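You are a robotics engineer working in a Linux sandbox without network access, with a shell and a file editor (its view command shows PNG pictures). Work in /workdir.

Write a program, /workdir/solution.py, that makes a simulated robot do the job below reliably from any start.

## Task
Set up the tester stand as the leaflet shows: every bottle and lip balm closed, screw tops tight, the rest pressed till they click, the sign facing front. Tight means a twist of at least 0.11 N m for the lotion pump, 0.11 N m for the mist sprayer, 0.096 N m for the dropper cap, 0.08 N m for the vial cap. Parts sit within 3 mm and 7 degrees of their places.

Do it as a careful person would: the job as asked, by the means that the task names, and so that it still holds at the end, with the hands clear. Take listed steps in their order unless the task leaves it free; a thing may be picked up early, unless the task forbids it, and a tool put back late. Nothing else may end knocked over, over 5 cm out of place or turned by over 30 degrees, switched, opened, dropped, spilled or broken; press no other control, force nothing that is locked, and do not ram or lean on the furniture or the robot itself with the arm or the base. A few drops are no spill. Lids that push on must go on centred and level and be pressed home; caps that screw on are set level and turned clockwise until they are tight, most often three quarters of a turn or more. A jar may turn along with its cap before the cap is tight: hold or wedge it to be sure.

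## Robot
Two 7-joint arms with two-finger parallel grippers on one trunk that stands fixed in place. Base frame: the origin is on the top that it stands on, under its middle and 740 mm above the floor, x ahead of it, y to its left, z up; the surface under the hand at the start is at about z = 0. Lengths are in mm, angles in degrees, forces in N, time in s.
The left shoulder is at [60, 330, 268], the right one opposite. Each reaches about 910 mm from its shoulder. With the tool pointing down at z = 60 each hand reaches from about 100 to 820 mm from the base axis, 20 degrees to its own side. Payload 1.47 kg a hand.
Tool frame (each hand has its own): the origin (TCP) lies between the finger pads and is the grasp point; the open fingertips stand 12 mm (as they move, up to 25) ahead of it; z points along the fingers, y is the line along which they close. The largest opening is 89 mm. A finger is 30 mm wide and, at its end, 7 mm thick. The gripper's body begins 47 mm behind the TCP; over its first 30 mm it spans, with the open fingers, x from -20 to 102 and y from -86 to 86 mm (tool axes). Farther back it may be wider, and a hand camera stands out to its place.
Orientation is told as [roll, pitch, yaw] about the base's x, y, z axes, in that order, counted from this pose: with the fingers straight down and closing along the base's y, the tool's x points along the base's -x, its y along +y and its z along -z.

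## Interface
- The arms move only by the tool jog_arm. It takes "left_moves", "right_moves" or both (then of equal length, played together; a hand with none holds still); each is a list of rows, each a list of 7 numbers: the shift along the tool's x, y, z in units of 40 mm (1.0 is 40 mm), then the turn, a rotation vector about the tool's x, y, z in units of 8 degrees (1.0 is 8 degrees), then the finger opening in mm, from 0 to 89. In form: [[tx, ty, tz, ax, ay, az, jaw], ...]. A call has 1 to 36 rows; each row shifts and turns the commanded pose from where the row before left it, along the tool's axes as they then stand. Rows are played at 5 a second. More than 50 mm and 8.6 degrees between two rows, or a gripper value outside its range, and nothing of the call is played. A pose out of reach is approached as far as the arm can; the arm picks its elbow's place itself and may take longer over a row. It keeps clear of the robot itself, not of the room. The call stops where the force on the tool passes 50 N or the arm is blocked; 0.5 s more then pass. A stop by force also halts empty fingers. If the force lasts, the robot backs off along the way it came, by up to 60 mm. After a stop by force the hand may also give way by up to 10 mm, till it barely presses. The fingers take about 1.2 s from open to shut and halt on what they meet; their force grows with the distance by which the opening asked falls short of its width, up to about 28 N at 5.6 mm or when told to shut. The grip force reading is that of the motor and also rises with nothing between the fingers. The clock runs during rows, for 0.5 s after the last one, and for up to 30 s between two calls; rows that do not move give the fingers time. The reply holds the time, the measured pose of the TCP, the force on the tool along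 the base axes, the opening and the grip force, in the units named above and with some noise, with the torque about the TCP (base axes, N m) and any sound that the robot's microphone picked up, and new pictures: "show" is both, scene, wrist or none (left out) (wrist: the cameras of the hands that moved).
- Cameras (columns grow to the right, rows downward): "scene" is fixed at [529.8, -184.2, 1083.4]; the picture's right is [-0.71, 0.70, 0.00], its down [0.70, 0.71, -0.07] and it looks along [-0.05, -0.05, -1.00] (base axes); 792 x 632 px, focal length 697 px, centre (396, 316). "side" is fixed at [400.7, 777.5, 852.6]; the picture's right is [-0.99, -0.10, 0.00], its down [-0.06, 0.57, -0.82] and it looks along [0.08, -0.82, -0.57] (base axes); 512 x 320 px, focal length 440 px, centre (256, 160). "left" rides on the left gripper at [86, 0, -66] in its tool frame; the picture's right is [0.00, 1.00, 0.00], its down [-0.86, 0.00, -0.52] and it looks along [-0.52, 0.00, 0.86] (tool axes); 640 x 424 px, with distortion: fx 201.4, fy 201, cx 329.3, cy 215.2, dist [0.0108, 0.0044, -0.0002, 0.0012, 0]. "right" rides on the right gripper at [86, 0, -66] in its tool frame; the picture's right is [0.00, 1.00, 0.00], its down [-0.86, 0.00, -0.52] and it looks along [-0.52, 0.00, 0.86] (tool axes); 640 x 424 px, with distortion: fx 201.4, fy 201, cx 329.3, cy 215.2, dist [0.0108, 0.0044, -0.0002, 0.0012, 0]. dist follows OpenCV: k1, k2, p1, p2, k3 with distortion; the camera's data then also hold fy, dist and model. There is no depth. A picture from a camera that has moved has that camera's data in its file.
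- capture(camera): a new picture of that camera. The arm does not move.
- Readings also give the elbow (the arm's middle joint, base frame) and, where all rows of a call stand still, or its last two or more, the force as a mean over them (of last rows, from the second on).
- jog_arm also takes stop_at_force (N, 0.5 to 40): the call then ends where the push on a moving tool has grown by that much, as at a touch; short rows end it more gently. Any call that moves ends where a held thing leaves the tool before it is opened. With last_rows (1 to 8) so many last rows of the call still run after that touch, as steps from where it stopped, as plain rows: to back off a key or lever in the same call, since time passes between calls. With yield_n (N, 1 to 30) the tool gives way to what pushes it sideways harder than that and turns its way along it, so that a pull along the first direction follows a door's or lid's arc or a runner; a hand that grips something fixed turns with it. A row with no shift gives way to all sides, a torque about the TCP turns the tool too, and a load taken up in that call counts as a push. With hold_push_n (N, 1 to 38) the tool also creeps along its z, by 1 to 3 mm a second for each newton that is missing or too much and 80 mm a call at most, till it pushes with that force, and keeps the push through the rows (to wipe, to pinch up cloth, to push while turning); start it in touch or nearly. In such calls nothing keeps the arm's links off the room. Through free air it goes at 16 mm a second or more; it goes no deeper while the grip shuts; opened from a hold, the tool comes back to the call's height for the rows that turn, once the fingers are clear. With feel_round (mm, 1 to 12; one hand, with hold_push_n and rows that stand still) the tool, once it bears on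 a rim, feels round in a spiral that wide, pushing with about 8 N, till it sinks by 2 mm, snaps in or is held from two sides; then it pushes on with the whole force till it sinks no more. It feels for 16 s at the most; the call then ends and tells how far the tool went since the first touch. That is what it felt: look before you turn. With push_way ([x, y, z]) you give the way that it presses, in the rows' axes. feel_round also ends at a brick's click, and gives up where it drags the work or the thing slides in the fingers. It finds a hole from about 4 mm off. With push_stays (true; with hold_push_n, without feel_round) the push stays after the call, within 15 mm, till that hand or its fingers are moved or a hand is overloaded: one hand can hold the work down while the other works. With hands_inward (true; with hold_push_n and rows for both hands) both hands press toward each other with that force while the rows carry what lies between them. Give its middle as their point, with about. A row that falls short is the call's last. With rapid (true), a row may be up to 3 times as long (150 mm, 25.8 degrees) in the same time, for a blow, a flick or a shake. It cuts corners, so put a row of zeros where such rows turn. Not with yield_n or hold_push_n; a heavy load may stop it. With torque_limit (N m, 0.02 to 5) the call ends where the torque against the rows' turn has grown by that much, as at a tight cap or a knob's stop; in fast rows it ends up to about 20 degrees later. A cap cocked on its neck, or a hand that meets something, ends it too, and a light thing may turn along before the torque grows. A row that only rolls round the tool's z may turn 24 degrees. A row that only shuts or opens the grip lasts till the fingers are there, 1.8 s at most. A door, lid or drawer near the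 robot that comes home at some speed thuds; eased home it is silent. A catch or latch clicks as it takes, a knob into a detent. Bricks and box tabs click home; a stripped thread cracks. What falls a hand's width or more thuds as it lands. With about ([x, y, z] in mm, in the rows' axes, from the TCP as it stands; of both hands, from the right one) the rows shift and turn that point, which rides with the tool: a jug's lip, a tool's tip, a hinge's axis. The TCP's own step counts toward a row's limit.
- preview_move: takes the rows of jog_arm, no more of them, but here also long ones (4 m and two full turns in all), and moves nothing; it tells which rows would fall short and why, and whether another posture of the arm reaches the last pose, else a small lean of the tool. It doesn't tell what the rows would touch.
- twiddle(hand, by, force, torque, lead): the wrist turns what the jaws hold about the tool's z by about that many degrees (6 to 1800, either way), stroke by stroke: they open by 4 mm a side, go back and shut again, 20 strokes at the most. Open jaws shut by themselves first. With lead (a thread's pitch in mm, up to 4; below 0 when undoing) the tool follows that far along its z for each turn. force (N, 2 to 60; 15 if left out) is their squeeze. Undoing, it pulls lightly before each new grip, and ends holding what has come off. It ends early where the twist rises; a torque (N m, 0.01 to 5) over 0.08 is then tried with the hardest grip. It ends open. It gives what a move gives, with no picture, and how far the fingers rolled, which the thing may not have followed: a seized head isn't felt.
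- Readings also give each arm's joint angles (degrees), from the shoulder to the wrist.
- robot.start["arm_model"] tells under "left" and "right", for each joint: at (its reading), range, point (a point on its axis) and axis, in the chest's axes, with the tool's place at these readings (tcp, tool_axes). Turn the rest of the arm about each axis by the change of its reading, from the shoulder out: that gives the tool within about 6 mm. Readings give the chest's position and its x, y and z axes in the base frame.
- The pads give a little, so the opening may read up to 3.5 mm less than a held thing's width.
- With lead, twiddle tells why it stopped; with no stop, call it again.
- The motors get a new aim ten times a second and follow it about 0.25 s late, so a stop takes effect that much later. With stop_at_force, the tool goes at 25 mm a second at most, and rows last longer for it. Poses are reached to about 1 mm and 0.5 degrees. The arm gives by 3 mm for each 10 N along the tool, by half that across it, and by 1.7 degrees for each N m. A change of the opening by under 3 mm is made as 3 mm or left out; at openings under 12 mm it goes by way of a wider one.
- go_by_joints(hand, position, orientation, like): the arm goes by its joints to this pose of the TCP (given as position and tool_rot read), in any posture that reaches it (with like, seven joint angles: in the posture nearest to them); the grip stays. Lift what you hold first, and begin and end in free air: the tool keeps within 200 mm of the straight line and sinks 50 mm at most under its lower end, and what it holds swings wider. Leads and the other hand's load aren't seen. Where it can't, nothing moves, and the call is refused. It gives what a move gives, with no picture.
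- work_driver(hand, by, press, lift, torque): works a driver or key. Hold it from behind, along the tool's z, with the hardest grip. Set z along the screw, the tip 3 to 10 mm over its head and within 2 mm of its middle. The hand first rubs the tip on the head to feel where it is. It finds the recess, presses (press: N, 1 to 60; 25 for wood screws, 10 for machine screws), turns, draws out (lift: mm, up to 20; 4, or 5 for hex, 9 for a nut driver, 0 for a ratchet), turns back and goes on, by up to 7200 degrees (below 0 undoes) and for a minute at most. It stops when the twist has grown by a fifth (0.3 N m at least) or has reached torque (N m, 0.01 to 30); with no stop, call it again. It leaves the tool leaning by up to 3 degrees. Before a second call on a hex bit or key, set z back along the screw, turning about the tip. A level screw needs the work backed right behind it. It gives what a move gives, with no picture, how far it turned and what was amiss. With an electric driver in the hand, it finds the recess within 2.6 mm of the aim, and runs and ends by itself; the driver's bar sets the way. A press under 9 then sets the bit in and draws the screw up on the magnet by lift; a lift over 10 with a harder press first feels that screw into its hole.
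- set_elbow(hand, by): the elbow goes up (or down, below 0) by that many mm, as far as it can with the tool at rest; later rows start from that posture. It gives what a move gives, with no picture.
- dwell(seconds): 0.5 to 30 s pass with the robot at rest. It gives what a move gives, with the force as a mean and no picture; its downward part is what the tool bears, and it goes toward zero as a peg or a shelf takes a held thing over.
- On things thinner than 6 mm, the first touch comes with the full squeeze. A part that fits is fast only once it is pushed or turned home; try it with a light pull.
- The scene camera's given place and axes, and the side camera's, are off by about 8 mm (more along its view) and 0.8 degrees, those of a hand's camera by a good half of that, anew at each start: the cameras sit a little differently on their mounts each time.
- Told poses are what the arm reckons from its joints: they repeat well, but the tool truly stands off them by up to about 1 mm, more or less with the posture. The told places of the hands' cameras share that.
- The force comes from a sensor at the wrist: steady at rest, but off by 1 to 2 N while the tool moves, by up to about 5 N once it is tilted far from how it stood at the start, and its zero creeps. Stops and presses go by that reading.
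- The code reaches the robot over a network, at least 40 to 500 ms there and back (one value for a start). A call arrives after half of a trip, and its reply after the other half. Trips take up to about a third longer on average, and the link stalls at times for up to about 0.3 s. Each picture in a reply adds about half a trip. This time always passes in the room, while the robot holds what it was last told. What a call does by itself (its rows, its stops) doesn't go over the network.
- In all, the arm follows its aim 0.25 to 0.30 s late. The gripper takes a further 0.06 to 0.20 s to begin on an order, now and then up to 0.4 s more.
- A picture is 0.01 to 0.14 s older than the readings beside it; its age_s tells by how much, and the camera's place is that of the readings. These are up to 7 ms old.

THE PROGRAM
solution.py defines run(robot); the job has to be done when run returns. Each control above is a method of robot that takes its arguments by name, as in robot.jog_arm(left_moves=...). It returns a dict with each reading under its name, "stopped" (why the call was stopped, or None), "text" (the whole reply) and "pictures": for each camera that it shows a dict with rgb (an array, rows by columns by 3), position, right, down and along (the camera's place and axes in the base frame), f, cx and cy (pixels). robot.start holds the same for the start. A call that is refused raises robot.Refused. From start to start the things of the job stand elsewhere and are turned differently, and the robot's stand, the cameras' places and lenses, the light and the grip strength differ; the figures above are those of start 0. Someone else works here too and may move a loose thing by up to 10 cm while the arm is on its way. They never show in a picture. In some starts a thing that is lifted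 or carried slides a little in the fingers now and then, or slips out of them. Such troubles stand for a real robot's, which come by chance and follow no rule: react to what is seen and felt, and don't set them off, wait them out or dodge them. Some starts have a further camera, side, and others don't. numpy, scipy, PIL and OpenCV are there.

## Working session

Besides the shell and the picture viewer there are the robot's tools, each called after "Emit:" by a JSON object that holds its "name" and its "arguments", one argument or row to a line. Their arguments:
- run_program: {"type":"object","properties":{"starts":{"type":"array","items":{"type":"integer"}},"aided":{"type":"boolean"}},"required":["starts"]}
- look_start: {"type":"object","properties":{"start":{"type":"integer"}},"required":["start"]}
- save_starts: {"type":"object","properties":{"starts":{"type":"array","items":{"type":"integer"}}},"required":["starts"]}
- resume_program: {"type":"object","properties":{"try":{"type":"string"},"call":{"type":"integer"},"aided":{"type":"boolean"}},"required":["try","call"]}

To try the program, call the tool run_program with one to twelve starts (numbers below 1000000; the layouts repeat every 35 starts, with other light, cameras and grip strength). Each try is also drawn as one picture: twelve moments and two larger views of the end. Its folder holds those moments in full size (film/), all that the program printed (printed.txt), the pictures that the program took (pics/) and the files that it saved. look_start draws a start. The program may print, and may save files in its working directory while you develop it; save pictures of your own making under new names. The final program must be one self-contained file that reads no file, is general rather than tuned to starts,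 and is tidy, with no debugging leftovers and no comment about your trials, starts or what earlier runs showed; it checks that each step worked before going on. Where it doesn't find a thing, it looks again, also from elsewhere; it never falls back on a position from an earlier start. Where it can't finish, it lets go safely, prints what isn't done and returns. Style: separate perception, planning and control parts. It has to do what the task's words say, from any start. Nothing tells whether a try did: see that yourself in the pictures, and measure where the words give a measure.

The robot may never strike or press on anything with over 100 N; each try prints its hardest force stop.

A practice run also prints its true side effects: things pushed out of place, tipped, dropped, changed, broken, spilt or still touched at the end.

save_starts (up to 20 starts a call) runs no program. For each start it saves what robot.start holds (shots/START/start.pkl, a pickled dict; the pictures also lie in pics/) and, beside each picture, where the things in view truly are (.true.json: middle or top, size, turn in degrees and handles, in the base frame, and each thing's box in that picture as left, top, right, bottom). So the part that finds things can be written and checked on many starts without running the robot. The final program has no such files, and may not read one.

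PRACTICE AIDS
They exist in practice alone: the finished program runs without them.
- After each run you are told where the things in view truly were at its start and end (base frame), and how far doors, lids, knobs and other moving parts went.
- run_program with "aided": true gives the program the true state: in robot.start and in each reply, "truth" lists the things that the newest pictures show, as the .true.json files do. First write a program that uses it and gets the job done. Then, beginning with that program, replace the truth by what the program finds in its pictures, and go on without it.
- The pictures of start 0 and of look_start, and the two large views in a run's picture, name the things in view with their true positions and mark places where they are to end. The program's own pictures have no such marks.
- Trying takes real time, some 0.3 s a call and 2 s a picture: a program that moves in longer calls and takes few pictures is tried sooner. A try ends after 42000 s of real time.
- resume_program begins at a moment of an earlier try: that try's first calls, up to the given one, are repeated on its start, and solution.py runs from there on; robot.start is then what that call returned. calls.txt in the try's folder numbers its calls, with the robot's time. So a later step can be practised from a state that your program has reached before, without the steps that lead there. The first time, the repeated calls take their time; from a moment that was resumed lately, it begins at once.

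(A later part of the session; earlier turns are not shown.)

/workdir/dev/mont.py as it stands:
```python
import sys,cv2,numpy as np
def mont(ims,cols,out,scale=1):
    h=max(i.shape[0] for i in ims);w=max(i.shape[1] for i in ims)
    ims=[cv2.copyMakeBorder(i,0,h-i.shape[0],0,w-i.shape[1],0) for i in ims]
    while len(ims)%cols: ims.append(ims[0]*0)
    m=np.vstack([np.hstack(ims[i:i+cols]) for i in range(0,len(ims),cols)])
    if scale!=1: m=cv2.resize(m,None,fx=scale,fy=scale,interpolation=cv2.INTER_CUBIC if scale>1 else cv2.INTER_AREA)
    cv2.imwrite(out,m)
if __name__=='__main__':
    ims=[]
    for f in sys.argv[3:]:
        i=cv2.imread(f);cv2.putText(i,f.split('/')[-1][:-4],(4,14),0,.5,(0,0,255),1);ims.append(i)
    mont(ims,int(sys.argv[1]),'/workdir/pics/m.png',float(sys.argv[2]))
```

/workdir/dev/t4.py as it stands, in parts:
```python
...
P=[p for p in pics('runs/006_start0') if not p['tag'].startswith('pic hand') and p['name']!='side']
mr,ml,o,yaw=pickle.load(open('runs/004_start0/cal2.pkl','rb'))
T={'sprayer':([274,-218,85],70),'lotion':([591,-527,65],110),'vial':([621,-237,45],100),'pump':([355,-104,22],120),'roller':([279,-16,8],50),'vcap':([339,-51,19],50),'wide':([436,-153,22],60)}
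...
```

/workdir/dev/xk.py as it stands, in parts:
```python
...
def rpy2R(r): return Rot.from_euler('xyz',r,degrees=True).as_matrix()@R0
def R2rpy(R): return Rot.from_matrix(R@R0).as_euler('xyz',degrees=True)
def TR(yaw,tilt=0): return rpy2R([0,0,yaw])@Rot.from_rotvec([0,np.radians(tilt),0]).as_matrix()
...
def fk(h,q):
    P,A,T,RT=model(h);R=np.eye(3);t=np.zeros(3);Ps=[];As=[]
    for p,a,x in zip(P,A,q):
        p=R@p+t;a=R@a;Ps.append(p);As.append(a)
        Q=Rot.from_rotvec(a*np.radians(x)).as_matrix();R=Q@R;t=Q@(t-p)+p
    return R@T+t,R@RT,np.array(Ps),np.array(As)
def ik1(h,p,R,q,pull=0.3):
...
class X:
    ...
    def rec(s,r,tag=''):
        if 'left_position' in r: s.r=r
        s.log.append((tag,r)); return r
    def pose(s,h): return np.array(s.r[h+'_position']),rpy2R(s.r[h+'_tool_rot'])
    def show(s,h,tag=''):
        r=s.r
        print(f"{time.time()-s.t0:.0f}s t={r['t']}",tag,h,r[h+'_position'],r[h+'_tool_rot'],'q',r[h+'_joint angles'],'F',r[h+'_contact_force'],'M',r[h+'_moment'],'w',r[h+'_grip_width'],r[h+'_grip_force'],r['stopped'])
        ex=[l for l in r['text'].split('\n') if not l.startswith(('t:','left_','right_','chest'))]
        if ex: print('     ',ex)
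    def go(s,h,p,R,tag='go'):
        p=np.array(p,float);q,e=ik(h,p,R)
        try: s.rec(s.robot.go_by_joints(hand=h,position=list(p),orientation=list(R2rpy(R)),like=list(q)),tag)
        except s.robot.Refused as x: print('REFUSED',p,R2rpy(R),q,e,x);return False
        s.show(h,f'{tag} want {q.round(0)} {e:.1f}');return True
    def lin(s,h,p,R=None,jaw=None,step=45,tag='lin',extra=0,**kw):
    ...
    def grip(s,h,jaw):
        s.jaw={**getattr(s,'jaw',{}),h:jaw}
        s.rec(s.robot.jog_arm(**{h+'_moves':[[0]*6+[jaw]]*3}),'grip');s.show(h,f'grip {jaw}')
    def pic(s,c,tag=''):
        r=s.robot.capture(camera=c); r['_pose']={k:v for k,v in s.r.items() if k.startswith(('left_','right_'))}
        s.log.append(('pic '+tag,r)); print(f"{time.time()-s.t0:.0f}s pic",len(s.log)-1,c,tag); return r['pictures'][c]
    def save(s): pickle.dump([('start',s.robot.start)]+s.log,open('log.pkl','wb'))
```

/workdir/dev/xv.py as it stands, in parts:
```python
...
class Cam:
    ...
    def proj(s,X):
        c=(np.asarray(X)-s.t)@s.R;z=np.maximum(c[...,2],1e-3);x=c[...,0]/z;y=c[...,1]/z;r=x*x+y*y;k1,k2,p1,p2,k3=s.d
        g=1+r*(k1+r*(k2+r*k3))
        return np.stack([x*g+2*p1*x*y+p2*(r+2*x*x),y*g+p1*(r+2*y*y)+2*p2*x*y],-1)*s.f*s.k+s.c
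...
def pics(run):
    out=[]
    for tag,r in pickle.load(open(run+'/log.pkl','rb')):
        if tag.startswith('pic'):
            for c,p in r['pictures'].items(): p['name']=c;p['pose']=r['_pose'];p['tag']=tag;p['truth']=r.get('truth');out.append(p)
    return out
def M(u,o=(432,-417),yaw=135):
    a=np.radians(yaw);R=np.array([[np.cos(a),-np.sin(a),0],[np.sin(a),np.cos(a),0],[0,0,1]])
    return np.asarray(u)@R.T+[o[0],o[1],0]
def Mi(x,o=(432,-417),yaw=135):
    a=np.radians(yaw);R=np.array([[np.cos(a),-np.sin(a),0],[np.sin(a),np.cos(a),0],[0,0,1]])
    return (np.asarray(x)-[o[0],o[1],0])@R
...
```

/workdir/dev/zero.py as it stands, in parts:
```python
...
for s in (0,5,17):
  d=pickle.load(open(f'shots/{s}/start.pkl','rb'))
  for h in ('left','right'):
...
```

View /workdir/pics/m.png

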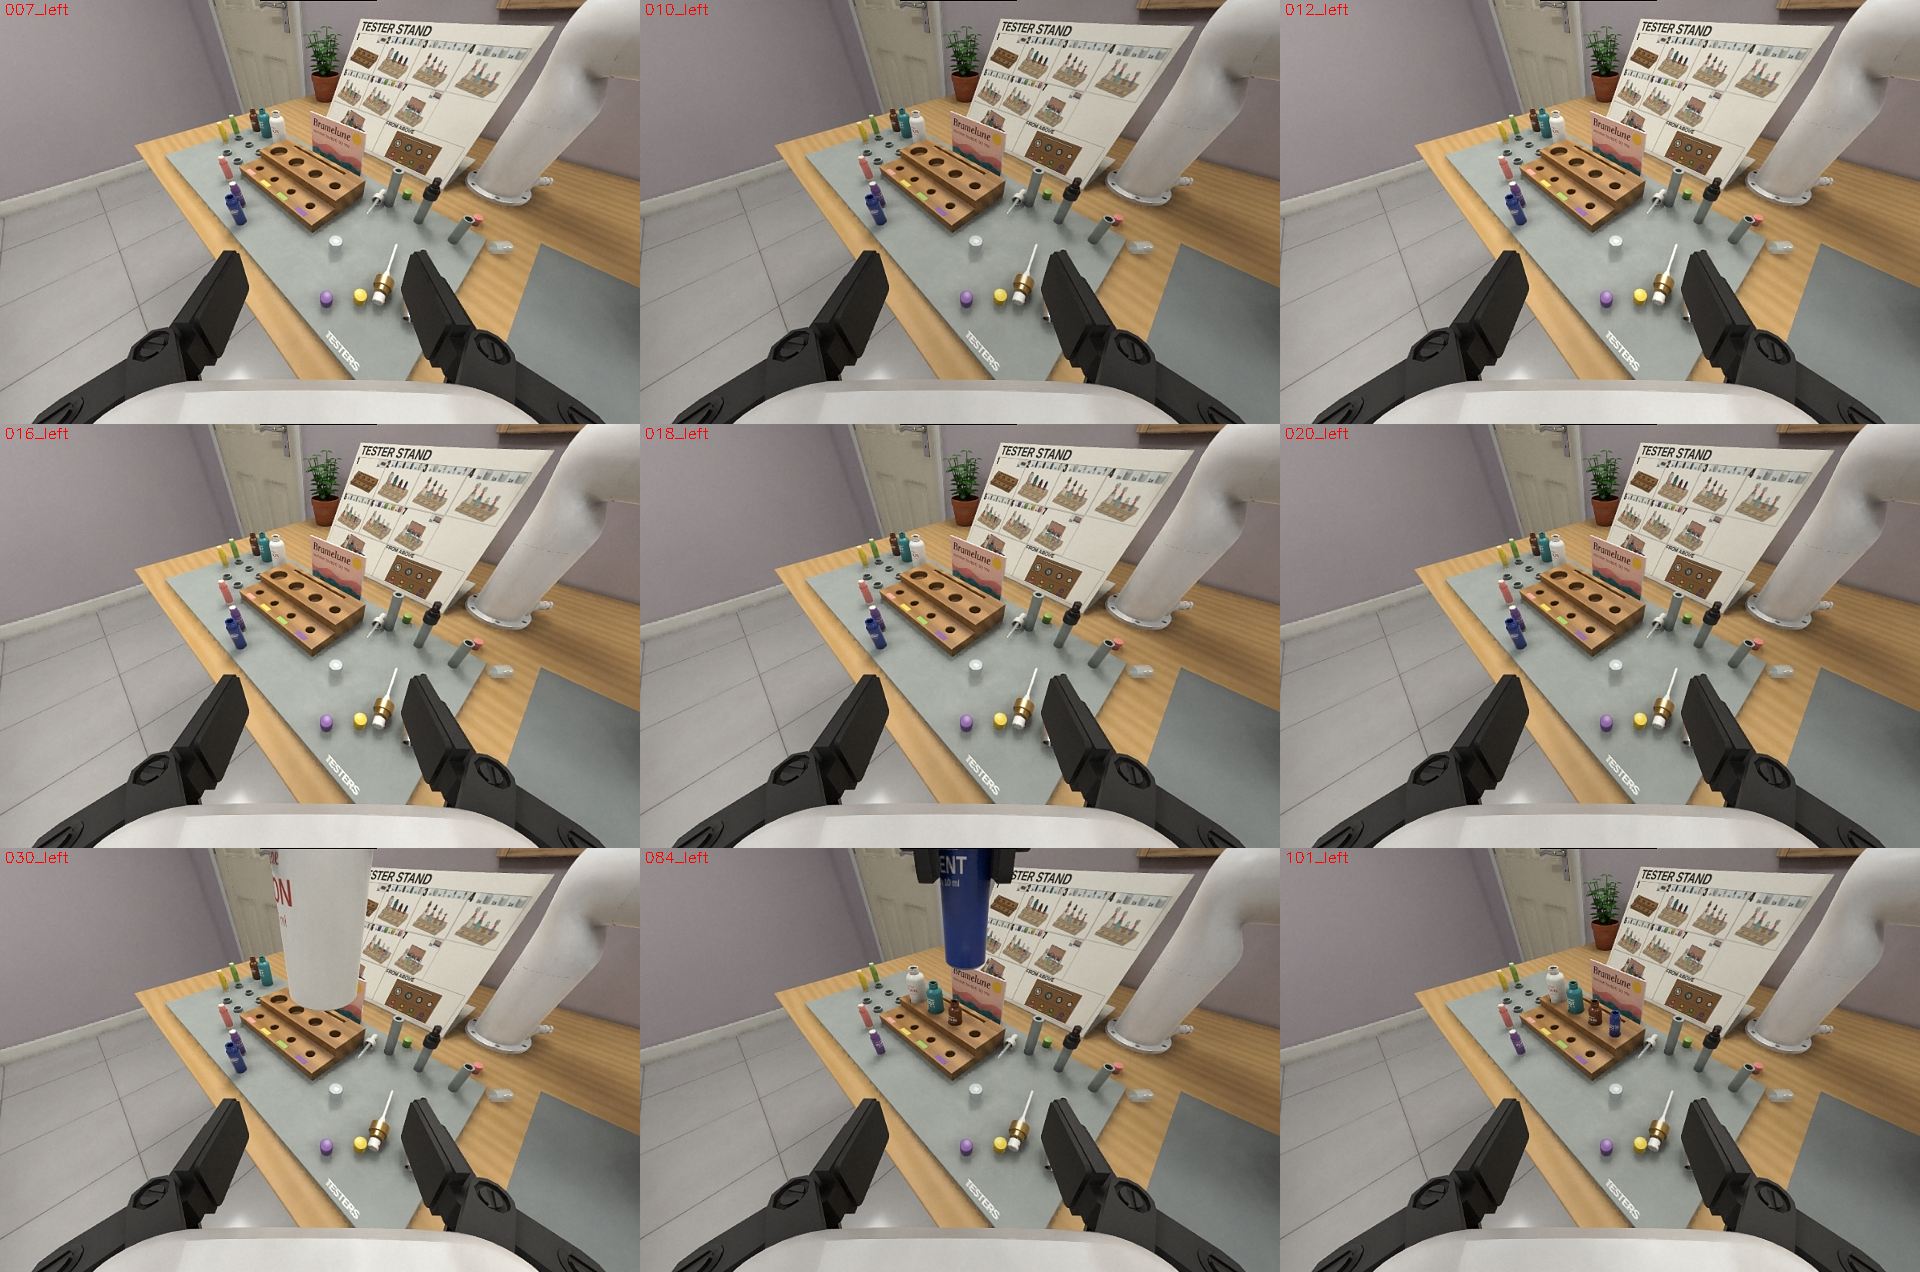

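```bash
cd /workdir/runs/007_start0; grep -n -A9 "t=132.9" out.txt | cut -c1-420; ls film; python3 /workdir/dev/mont.py 2 1 $(ls film/*.png | sed -n '10,11p')
```

```text
128:148s t=132.9 lin right [301.4, -214.7, 219.2] [0.1, 0.8, 135.5] q [40.6, -42.7, -12.4, 153.4, -9.8, 68.8, 79.5] F [0.1, -0.1, -0.1] M [0.01, 0.01, 0.0] w 44.7 0.1 stopped in row 4 (right hand): the arm was blocked (forearm on something outside); the commanded pose is now the measured one
129-      ["right joints allow a turn about the tool's z of: [150.0, -320.0]", 'the right forearm leant on something, up to 55 N', 'hardest press of base, trunk or arm so far: 49 N', 'stops so far: 1', 'stopped in row 4 (right hand): the arm was blocked (forearm on something outside); the commanded pose is now the measured one']
130-152s t=138.5 lin right [273.7, -218.3, 97.5] [0.1, 0.8, 135.5] q [39.2, -36.6, -13.7, 171.6, -12.7, 44.8, 81.7] F [0.3, 0.1, -0.1] M [-0.02, 0.05, 0.01] w 44.7 0.1 None
131-      ["right joints allow a turn about the tool's z of: [140.0, -300.0]", 'hardest press of base, trunk or arm so far: 49 N', 'stops so far: 1']
132-155s t=140.3 grip 0 right [273.6, -218.4, 97.2] [0.1, 0.8, 135.5] q [39.2, -36.6, -13.7, 171.7, -12.7, 44.7, 81.7] F [0.3, 0.0, -0.2] M [-0.01, 0.05, 0.01] w 23.9 27.2 None
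133-      ["right joints allow a turn about the tool's z of: [140.0, -300.0]", 'hardest press of base, trunk or arm so far: 49 N', 'stops so far: 1']
134-158s t=141.6 lin right [272.5, -218.3, 166.7] [0.6, 1.3, 135.8] q [39.5, -46.2, -10.3, 164.2, -10.0, 62.2, 81.3] F [0.3, 0.1, -0.2] M [-0.02, 0.04, 0.0] w 23.9 0.0 stopped in row 3 (right hand): the arm was blocked (forearm on something outside); the commanded pose is now the measured one
135-      ["right joints allow a turn about the tool's z of: [150.0, -310.0]", 'the right forearm leant on something, up to 40 N', 'hardest press of base, trunk or arm so far: 49 N', 'stops so far: 2', 'stopped in row 3 (right hand): the arm was blocked (forearm on something outside); the commanded pose is now the measured one']
136-159s t=143.4 lin right [449.7, -170.7, 325.0] [0.1, -0.2, 89.9] q [30.0, -11.4, -7.1, 113.0, -1.2, 78.3, 113.4] F [0.3, 0.4, -0.5] M [-0.07, 0.06, 0.01] w 0.0 22.5 None
137-      ["right joints allow a turn about the tool's z of: [60.0, -340.0]", 'hardest press of base, trunk or arm so far: 49 N', 'stops so far: 2']
00_0s.png
01_14s.png
02_27s.png
03_38s.png
04_50s.png
05_65s.png
06_84s.png
07_97s.png
08_111s.png
09_125s.png
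10_140s.png
11_156s.png
```

View /workdir/pics/m.png

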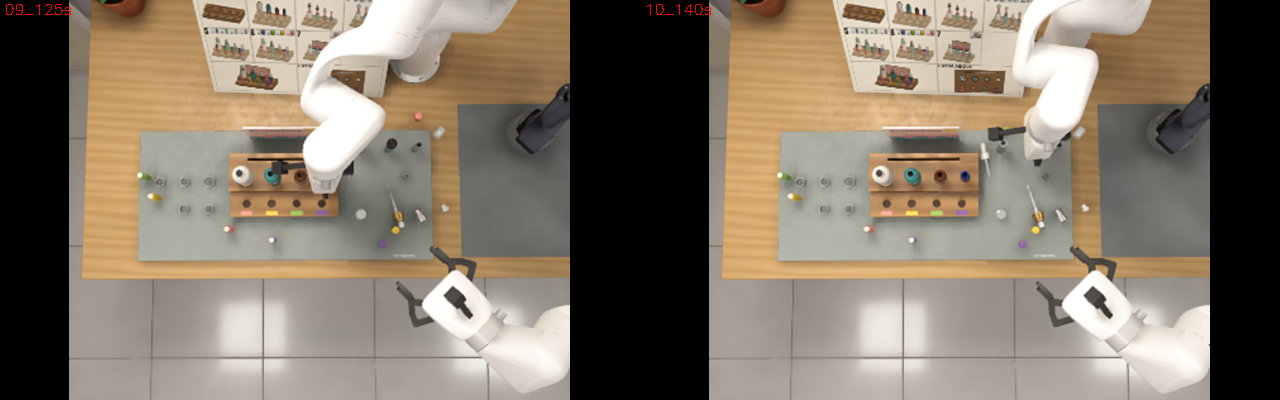

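```bash
cd /workdir; cat > dev/t5.py <<'E'
from xv import *
import json
o0=(515.55,-332.75)
for q in ([40.6,-42.7,-12.4,153.4,-9.8,68.8,79.5],[39.5,-46.2,-10.3,164.2,-10.0,62.2,81.3],[39.2,-36.6,-13.7,171.6,-12.7,44.8,81.7],[25.2,-42.2,-0.7,168.7,11.2,35.0,-28.7]):
    print(Mi(fk('right',q)[2][[1,3,4]],o0).round(0).tolist())
print(Mi(fk('right',[34.9,-46.2,0.2,171.0,6.0,35.7,-14.2])[2][[1,3,4]],(480.4,-296.9)).round(0).tolist())
ims=[]
for s,c in ((12,'scene'),(0,'side'),(28,'scene'),(13,'scene')):
    d=pickle.load(open(f'shots/{s}/start.pkl','rb'));cam=Cam(d['pictures'][c]);sc=1 if c=='scene' else 1.55
    im=cv2.resize(cam.rgb[:,:,::-1],None,fx=sc,fy=sc)
    for u in range(-700,901,100):
        for v in range(-300,701,100):
            p=(cam.proj(M([u,v,0],o0))*sc).astype(int)
            if abs(p).max()<2000: cv2.circle(im,tuple(p.tolist()),2,(0,0,255),-1); cv2.putText(im,f'{u//100},{v//100}',tuple((p+[2,-2]).tolist()),0,.33,(255,0,0),1)
    ims.append(im)
mont(ims,2,'pics/m.png',1.2)
E
python3 dev/t5.py
```

```text
[[324.0, 320.0, 268.0], [325.0, 482.0, 518.0], [251.0, 142.0, 466.0]]
[[324.0, 320.0, 268.0], [332.0, 496.0, 508.0], [269.0, 163.0, 414.0]]
[[324.0, 320.0, 268.0], [325.0, 454.0, 534.0], [266.0, 165.0, 344.0]]
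[[324.0, 320.0, 268.0], [377.0, 469.0, 520.0], [266.0, 167.0, 379.0]]
[[274.0, 321.0, 268.0], [305.0, 493.0, 509.0], [248.0, 173.0, 377.0]]
```

View /workdir/pics/m.png

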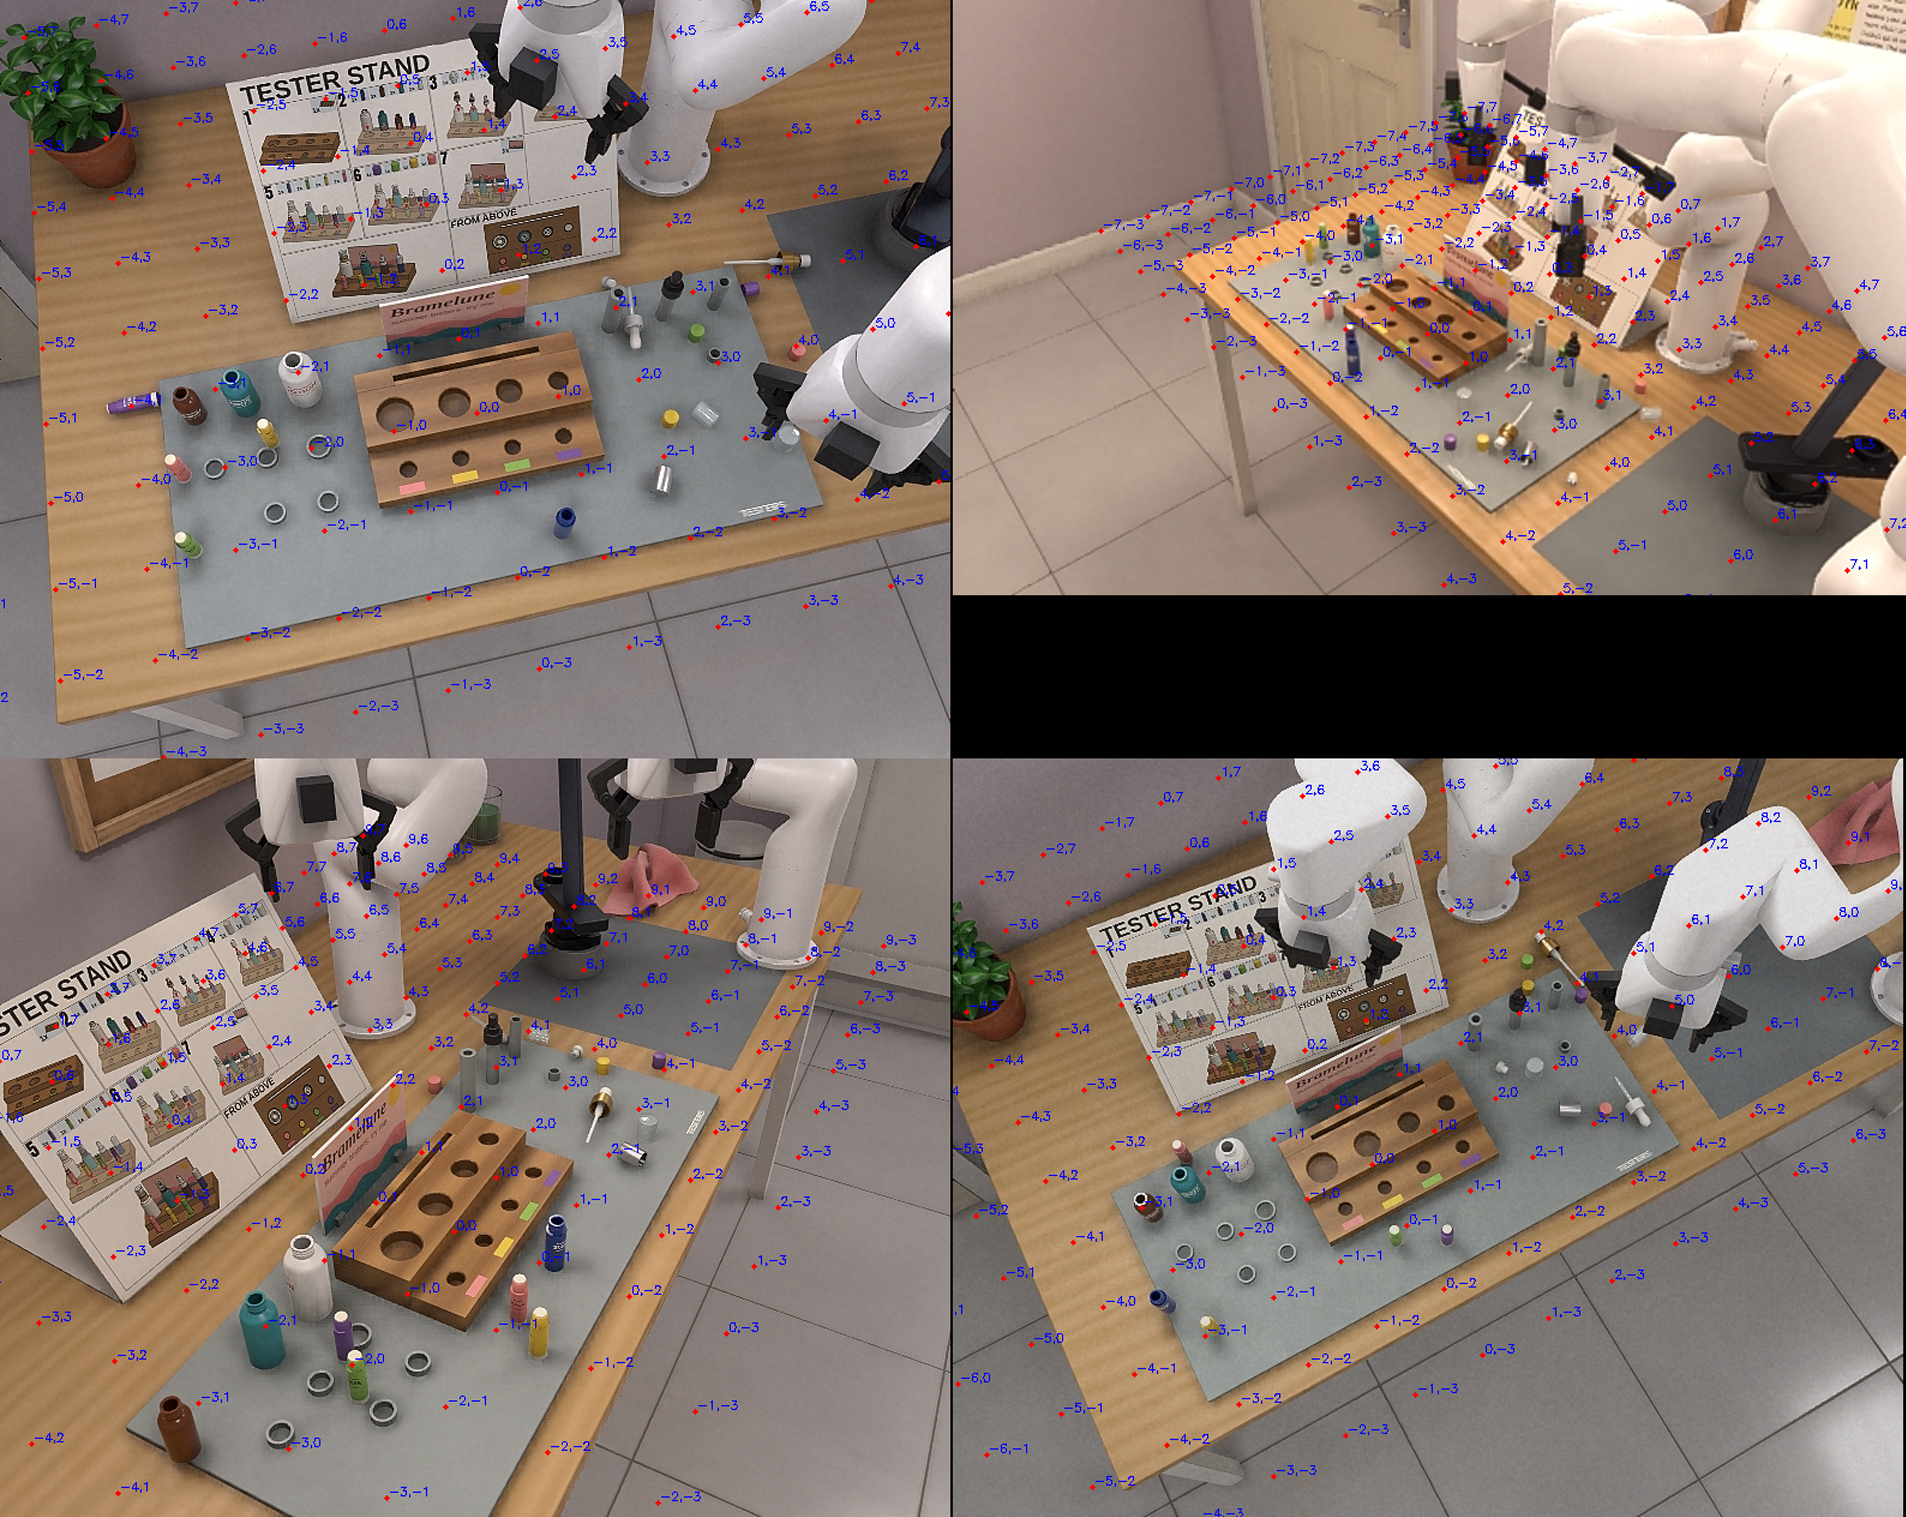

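```bash
cd /workdir; cat > dev/t6.py <<'E'
from xv import *
L=pickle.load(open('runs/007_start0/log.pkl','rb'))
prev=L[0][1]
def follow(h,q,p0,Ra,p1,Rb,w):
    q=np.array(q,float);rv=Rot.from_matrix(Ra.T@Rb).as_rotvec();W=np.diag(w)
    for k in range(1,31):
        p=p0+(p1-p0)*k/30;R=Ra@Rot.from_rotvec(rv*k/30).as_matrix()
        for it in range(2):
            t,Q,Ps,As=fk(h,q);e=np.r_[(p-t)/300,Rot.from_matrix(R@Q.T).as_rotvec()];J=np.vstack([np.cross(As,t-Ps).T/300,As.T])
            q+=np.degrees(W@J.T@np.linalg.solve(J@W@J.T,e))
    return q
n=0
for tag,r in L[1:]:
    if 'left_position' not in r: continue
    if tag=='lin':
        h='right';q0=np.array(prev[h+'_joint angles']);q1=np.array(r[h+'_joint angles'])
        if abs(q1-q0).max()>12:
            q=follow(h,q0,np.array(prev[h+'_position']),rpy2R(prev[h+'_tool_rot']),np.array(r[h+'_position']),rpy2R(r[h+'_tool_rot']),np.ones(7))
            n+=1
            if n%2: print(q0.round(0),q1.round(0),(q-q1).round(1))
    prev=r
r=L[20][1] if 'right_position' in L[20][1] else L[21][1]
print(fk('right',r['right_joint angles'])[0],r['right_position'])
E
python3 dev/t6.py; grep -n "jog_arm" runs/007_start0/calls.txt | awk '$2>128 && $2<134'
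cat > solution.py <<'E'
import sys; sys.path.insert(0,'/workdir/dev')
from xv import *
def run(robot):
    x=X(robot)
    W=lambda *u:M(u,(515.55,-332.75))
    x.jaw={'right':45}
    x.lin('right',[430,-230,230])
    x.go('left',[450,10,230],TR(90,105))
    x.go('right',[450,-190,330],TR(90))
    for j in (89,40,20):
        x.grip('right',j);x.pic('left',f'hand{j}')
    x.go('right',[450,-190,330],TR(180))
    for j in (20,40,89):
        x.grip('right',j);x.pic('left',f'hand{j}')
    x.go('right',[430,-230,230],TR(135))
    x.rec(robot.set_elbow(hand='right',by=-60));x.show('right')
    x.grip('right',45)
    p=np.array([274,-218,175.]);R=TR(135)
    q,e=ik1('right',p,R,[80,-50,-50,160,-30,60,90],0);print(q,e,Mi(fk('right',q)[2][3],(515.55,-332.75)))
    x.rec(robot.go_by_joints(hand='right',position=list(p),orientation=list(R2rpy(R)),like=list(q)));x.show('right')
    x.lin('right',[274,-218,108-36+25],stop_at_force=8);x.grip('right',0);x.lin('right',[274,-218,175])
    x.lin('right',[330,-218,190]);x.go('right',[450,-200,330],TR(90))
    x.lin('right',[450,-90,320]);x.pic('left','sprayer');x.lin('right',[450,-200,330])
    x.go('right',W(-24,16.4,230),TR(135));x.lin('right',W(-24,16.4,215),TR(135));x.pic('right','spr over')
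    x.lin('right',W(-24,16.4,150),TR(135),step=5,stop_at_force=4);x.pic('right','spr in')
    x.lin('right',W(-24,16.4,110),TR(135),step=2,stop_at_force=4);x.pic('right','spr on')
    x.save()
E
```

```text
[ 22. -11.  -0. 112.  -0.  79.  23.] [ -3.  21. -20.  97.   9.  63.  19.] [ 1.   0.1 -1.1 -0.   0.5  0.  -0.4]
[ -4.  29. -18. 103.  12.  50.  16.] [ -3.  21. -20.  97.   8.  63.  19.] [ 0.2 -0.  -0.2 -0.   0.1 -0.   0. ]
[ 19. -11.   3. 113.   0.  78. 112.] [  5.   9. -15. 107.   3.  64.  34.] [ 0.8  0.1 -0.8 -0.   0.2  0.1 -0.2]
[  8.  17. -18. 115.   7.  49.  31.] [  8.   9. -18. 108.   3.  64.  34.] [ 0.2 -0.  -0.3  0.   0.1 -0.  -0. ]
[ -9.  35. -20.  76.  12.  71.  15.] [ -9.  42. -18.  84.  14.  56.  14.] [ 0.3 -0.  -0.3  0.1  0.3 -0.  -0.1]
[ -9.  35. -20.  77.  12.  70.  16.] [ 23. -11.  -1. 113.  -0.  78. 113.] [ 1.5  0.  -1.4 -0.  -0.2 -0.   0.2]
[ 13.  -1. -17. 119.  -1.  62.  42.] [ 12.   6. -16. 127.   2.  47.  40.] [ 0.3 -0.1 -0.3  0.1  0.  -0.1 -0. ]
[ 17.  -1. -21. 120.  -1.  61.  42.] [-15.  53. -22.  46.  18.  83.  14.] [ 0.3  0.1 -0.7 -0.   0.7  0.2 -0.2]
[-13.  57. -20.  61.  19.  66.  12.] [-16.  52. -21.  48.  16.  82.  14.] [ 0.3  0.1 -0.6  0.   0.5  0.  -0.2]
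[ 30. -12.  -7. 115.  -1.  77. 114.] [ 29. -11. -25. 129.  -5.  61.  51.] [-2.3  0.2  2.2 -0.1  0.6 -0.1 -0.4]
[ 28.   3. -26. 138.   2.  39.  46.] [ 27. -10. -24. 129.  -5.  61.  51.] [ 0.9 -0.1 -0.9 -0.  -0.2  0.1  0.1]
[ 28.  21. -19.  97.   8.  63.  52.] [ 28.  31. -18. 104.  13.  46.  48.] [-1.  -0.2  1.2 -0.  -0.9 -0.   0.5]
[ 29.  21. -20.  97.   8.  63.  51.] [ 39. -12. -15. 114.  -3.  77. 115.] [ 0.8 -0.1 -0.7 -0.  -0.1  0.   0.2]
[ 38. -19. -28. 135. -10.  62.  61.] [ 41.  -8. -33. 145.  -7.  42.  58.] [-1.5  0.1  1.5 -0.   0.4  0.1 -0.4]
[ 38. -20. -27. 136. -10.  62.  62.] [ 41. -43. -12. 153. -10.  69.  80.] [-0.6  0.   0.6  0.   0.4 -0.  -0.3]
[ 39. -37. -14. 172. -13.  45.  82.] [ 40. -46. -10. 164. -10.  62.  81.] [ 0.6 -0.1 -0.7 -0.  -0.6  0.1  0.4]
[ 28. -11.  -5. 113.  -1.  78. 113.] [ 24.  -2. -28. 118.  -1.  63.  42.] [-3.4  0.1  3.3 -0.1  0.1  0.  -0.2]
[ 592.05 -528.22   90.67] [591.5, -528.0, 90.2]
72:72 129.2 s jog_arm
73:73 130.4 s jog_arm
74:74 132.9 s jog_arm
```

Emit:
{"name": "resume_program", "arguments": {
  "try": "007_start0",
  "call": 73
}}

```text
start 0: the program ran to its end; ended at 182 s after 35 calls; force stops 0; side effects: testers mist is still touched; picture: runs/008_start0/film.png
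truly, at the start (base frame, mm): lotion bottle middle [591.0, -527.0, 53.0], turned 135.0 degrees; mist bottle middle [640.0, -576.0, 48.0], turned 135.0 degrees; serum bottle middle [683.0, -618.0, 40.0], turned 135.0 degrees; scent vial middle [615.0, -215.0, 40.0], turned 170.0 degrees; lip balm tube middle [682.0, -350.0, 38.0], turned 8.0 degrees; lip balm tube middle [753.0, -531.0, 38.0], turned -63.0 degrees; lip balm tube middle [737.0, -584.0, 38.0], turned -96.0 degrees; lip balm tube middle [627.0, -259.0, 38.0], turned -117.0 degrees; header sign middle [432.0, -417.0, 63.0], turned 135.0 degrees; lotion pump middle [358.0, -106.0, 22.0], turned -116.0 degrees; wide clear cover middle [436.0, -153.0, 22.0], turned 108.0 degrees; mist sprayer middle [274.0, -218.0, 60.0], turned 135.0 degrees; slim clear cover middle [156.0, -156.0, 11.0], turned -116.0 degrees; dropper cap middle [350.0, -261.0, 20.0], turned -123.0 degrees; roller insert middle [279.0, -16.0, 8.0], turned -61.0 degrees; vial cap middle [339.0, -51.0, 19.0], turned 75.0 degrees
truly, at the end (base frame, mm): lotion bottle middle [568.0, -409.0, 79.0], turned 135.0 degrees; mist bottle middle [521.0, -361.0, 74.0], turned 139.0 degrees; serum bottle middle [475.0, -315.0, 66.0], turned 135.0 degrees; scent vial middle [436.0, -275.0, 66.0], turned 170.0 degrees; lip balm tube middle [682.0, -350.0, 38.0], turned 8.0 degrees; lip balm tube middle [753.0, -531.0, 38.0], turned -63.0 degrees; lip balm tube middle [737.0, -584.0, 38.0], turned -96.0 degrees; lip balm tube middle [627.0, -259.0, 38.0], turned -117.0 degrees; header sign middle [432.0, -417.0, 63.0], turned 135.0 degrees; lotion pump middle [364.0, -109.0, 22.0], turned -27.0 degrees; wide clear cover middle [436.0, -153.0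, 22.0], turned 108.0 degrees; mist sprayer middle [274.0, -218.0, 60.0], turned 135.0 degrees; slim clear cover middle [156.0, -156.0, 11.0], turned -116.0 degrees; dropper cap middle [366.0, -271.0, 20.0], turned -33.0 degrees; roller insert middle [279.0, -16.0, 8.0], turned -61.0 degrees; vial cap middle [336.0, -51.0, 19.0], turned 164.0 degrees
```

```bash
cd /workdir; cat > dev/lg.sh <<'E'
#!/bin/bash
# compact view of an exploration log
sed -e "s/stopped in row \([0-9]*\) ([a-z]* hand): /STOP\1 /g" -e "s/the force on the tool changed by as much as was asked/touch/g" -e "s/; the commanded pose[^\"']*\('s line, as far along as the tool got\)\?//g" -e "s/\"[a-z]* joints allow a turn about the tool's z of: \[[^]]*\]\",\? \?//" -e "s/ want \[[^]]*\]//" -e 's/^[0-9]*s //' -e 's/ None$//' -e 's/, /,/g' $1 | grep -v '^ *\[\]$' | grep -v '^ *\["STOP[0-9]* touch"\]'
E
chmod +x dev/lg.sh; dev/lg.sh runs/008_start0/out.txt | sed -n '16,50p' | cut -c1-260; cd runs/008_start0; python3 /workdir/dev/mont.py 3 1 $(ls pics/*left.png | tail -7 | sed -n '1p;2p;3p;4p;6p;7p')
```

```text
pic 15 left hand89
t=151.0 go 0.0 right [429.8,-230.9,230.2] [0.1,0.1,134.9] q [16.2,-16.6,-1.0,133.7,-0.5,62.9,60.5] F [0.1,0.1,-0.2] M [-0.02,0.0,0.01] w 88.9 0.1
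t=152.9  right [430.3,-230.2,229.8] [0.2,0.1,135.1] q [-59.0,-40.6,61.4,131.1,36.1,74.6,29.2] F [0.1,0.0,-0.3] M [-0.02,0.01,0.01] w 88.4 0.0
t=154.9 grip 45 right [430.3,-230.4,229.9] [0.2,0.2,135.1] q [-58.8,-40.5,61.3,131.2,36.0,74.5,29.3] F [0.1,0.0,-0.2] M [-0.02,0.0,0.02] w 45.2 0.1
[ 67.58 -56.3  -36.44 161.34 -31.34  71.85 101.04] 9.237685412061298e-13 [210.67 511.64 465.7 ]
t=158.4  right [324.3,-263.5,296.1] [-5.6,10.2,125.9] q [5.2,-50.7,10.9,147.6,1.4,73.4,66.2] F [0.1,0.0,-0.1] M [0.0,0.02,0.0] w 45.2 0.0 stopped (right hand): the arm was blocked (forearm on something outside)
      ['the right forearm leant on something,up to 108 N','hardest press of base,trunk or arm so far: 102 N','stops so far: 1','stopped (right hand): the arm was blocked (forearm on something outside)']
t=163.3 lin right [305.9,-246.4,221.2] [-5.6,10.2,125.9] q [3.0,-55.2,19.7,160.6,9.5,64.2,66.0] F [0.2,0.2,-0.2] M [-0.04,0.02,-0.01] w 45.2 0.1 STOP3 the arm was blocked (forearm on something outside)
      ['the right forearm leant on something,up to 53 N','hardest press of base,trunk or arm so far: 102 N','stops so far: 2','STOP3 the arm was blocked (forearm on something outside)']
t=165.1 grip 0 right [305.9,-246.4,221.2] [-5.6,10.2,125.9] q [3.1,-55.2,19.7,160.6,9.4,64.2,66.1] F [0.3,0.2,-0.3] M [-0.04,0.02,-0.01] w 0.0 15.4
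      ['hardest press of base,trunk or arm so far: 102 N','stops so far: 2']
t=166.2 lin right [283.8,-227.4,189.4] [-5.3,10.5,125.8] q [7.3,-57.7,24.7,165.8,13.3,62.1,70.7] F [0.0,0.3,0.0] M [-0.05,-0.01,-0.01] w 0.0 15.9 STOP2 the arm was blocked
      ['the right forearm leant on something,up to 21 N','hardest press of base,trunk or arm so far: 102 N','stops so far: 3','STOP2 the arm was blocked']
t=167.3 lin right [330.9,-217.7,190.5] [-5.2,10.4,125.9] q [1.6,-44.2,26.4,159.4,11.3,54.5,70.0] F [0.3,0.1,-0.2] M [-0.02,0.04,0.0] w 0.0 16.5
      ['the right forearm leant on something,up to 6 N','hardest press of base,trunk or arm so far: 102 N','stops so far: 3']
t=169.2 go 0.0 right [450.6,-200.7,330.3] [-0.1,0.1,90.0] q [16.9,-13.2,1.4,114.0,0.2,79.1,108.2] F [-0.1,0.3,-0.4] M [-0.05,-0.01,0.01] w 0.0 16.0
      ['hardest press of base,trunk or arm so far: 102 N','stops so far: 3']
t=170.4 lin right [449.3,-89.1,320.2] [-0.1,0.2,90.1] q [21.7,-4.3,9.8,106.4,0.5,77.8,121.3] F [0.2,0.0,-0.3] M [-0.02,0.02,0.02] w 0.0 16.0
      ['hardest press of base,trunk or arm so far: 102 N','stops so far: 3']
pic 26 left sprayer
t=172.5 lin right [450.4,-199.6,328.5] [-0.1,0.1,90.1] q [15.7,-13.2,2.5,114.3,0.4,78.9,108.0] F [-0.1,0.3,-0.3] M [-0.06,-0.02,0.01] w 0.0 15.6
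      ['hardest press of base,trunk or arm so far: 102 N','stops so far: 3']
t=174.7 go 0.0 right [521.0,-361.0,229.0] [0.0,0.0,135.1] q [8.2,-1.4,-11.9,118.3,-0.4,63.0,41.3] F [-0.2,0.2,-0.4] M [-0.03,-0.02,0.0] w 0.0 15.9
      ['hardest press of base,trunk or arm so far: 102 N','stops so far: 3']
t=175.5 lin right [521.1,-361.1,216.3] [0.0,0.1,135.1] q [8.1,-0.8,-11.9,119.8,-0.3,60.9,41.2] F [0.0,0.2,-0.2] M [-0.04,0.0,0.01] w 0.0 15.9
      ['hardest press of base,trunk or arm so far: 102 N','stops so far: 3']
pic 30 right spr over
t=179.9 lin right [520.3,-361.4,149.9] [0.1,0.1,134.7] q [7.7,4.1,-11.8,125.8,0.9,50.2,40.7] F [0.0,0.2,-0.1] M [-0.04,-0.01,0.01] w 0.0 15.3
      ['hardest press of base,trunk or arm so far: 102 N','stops so far: 3']
pic 32 right spr in
t=182.3 lin right [521.1,-361.4,138.6] [0.1,0.0,134.7] q [7.7,5.3,-11.7,126.4,1.3,48.4,40.5] F [-0.5,0.1,0.5] M [-0.03,-0.03,0.02] w 0.0 22.1 STOP9 touch
      ['hardest press of base,trunk or arm so far: 102 N','stops so far: 3',"STOP9 touch"]
pic 34 right spr on
```

View /workdir/pics/m.png

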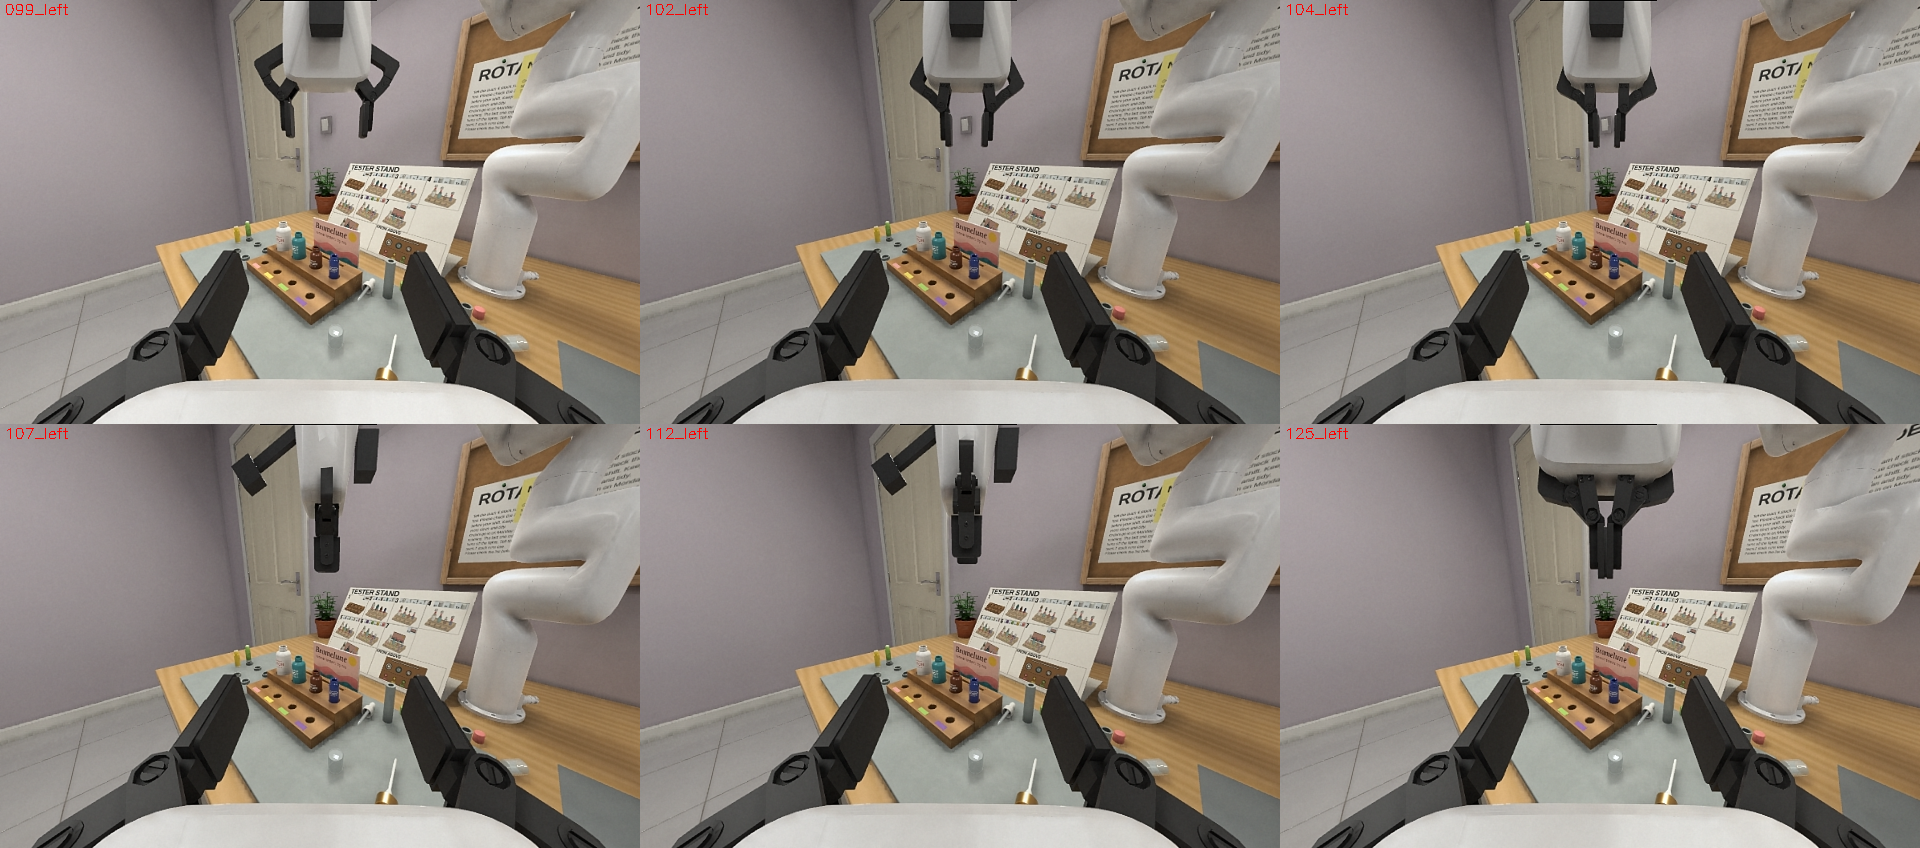

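```bash
cd /workdir; cat > dev/t7.py <<'E'
from xv import *
P=[p for p in pics('runs/008_start0') if p['name']=='left']
mr,ml,o,yaw=pickle.load(open('runs/004_start0/cal2.pkl','rb'))
ims=[]
for k,ax in ((0,1),(2,1),(6,1),(3,0),(5,0)):
    p=P[k];c=Cam(p,ml);t=np.array(p['pose']['right_position']);R=rpy2R(p['pose']['right_tool_rot'])
    a=np.arange(-110,110,1/3);z=np.arange(-170,40,1/3)
    G=t+a[None,:,None]*R[:,ax]+z[:,None,None]*R[:,2]
    uv=c.proj(G).astype(np.float32);im=cv2.remap(p['rgb'][:,:,::-1],uv[...,0],uv[...,1],cv2.INTER_CUBIC)
    im=(255*(im/255.)**.6).astype(np.uint8)
    for g in range(-100,101,20): cv2.line(im,((g+110)*3,0),((g+110)*3,630),(0,255,255) if g else (0,0,255),1);cv2.putText(im,str(g),((g+110)*3,625),0,.35,(0,0,255),1)
    for g in range(-160,40,20): cv2.line(im,(0,(g+170)*3),(660,(g+170)*3),(0,255,255) if g else (0,0,255),1);cv2.putText(im,str(g),(0,(g+170)*3),0,.35,(0,0,255),1)
    print(k,R.T@(c.t-t));ims.append(im)
mont(ims,3,'pics/m.png')
E
python3 dev/t7.py
```

```text
0 [-287.99    3.85   36.42]
2 [-287.99    3.85   36.32]
6 [-186.27    3.57   25.07]
3 [  -4.05 -287.68   36.02]
5 [  -3.95 -287.68   36.92]
```

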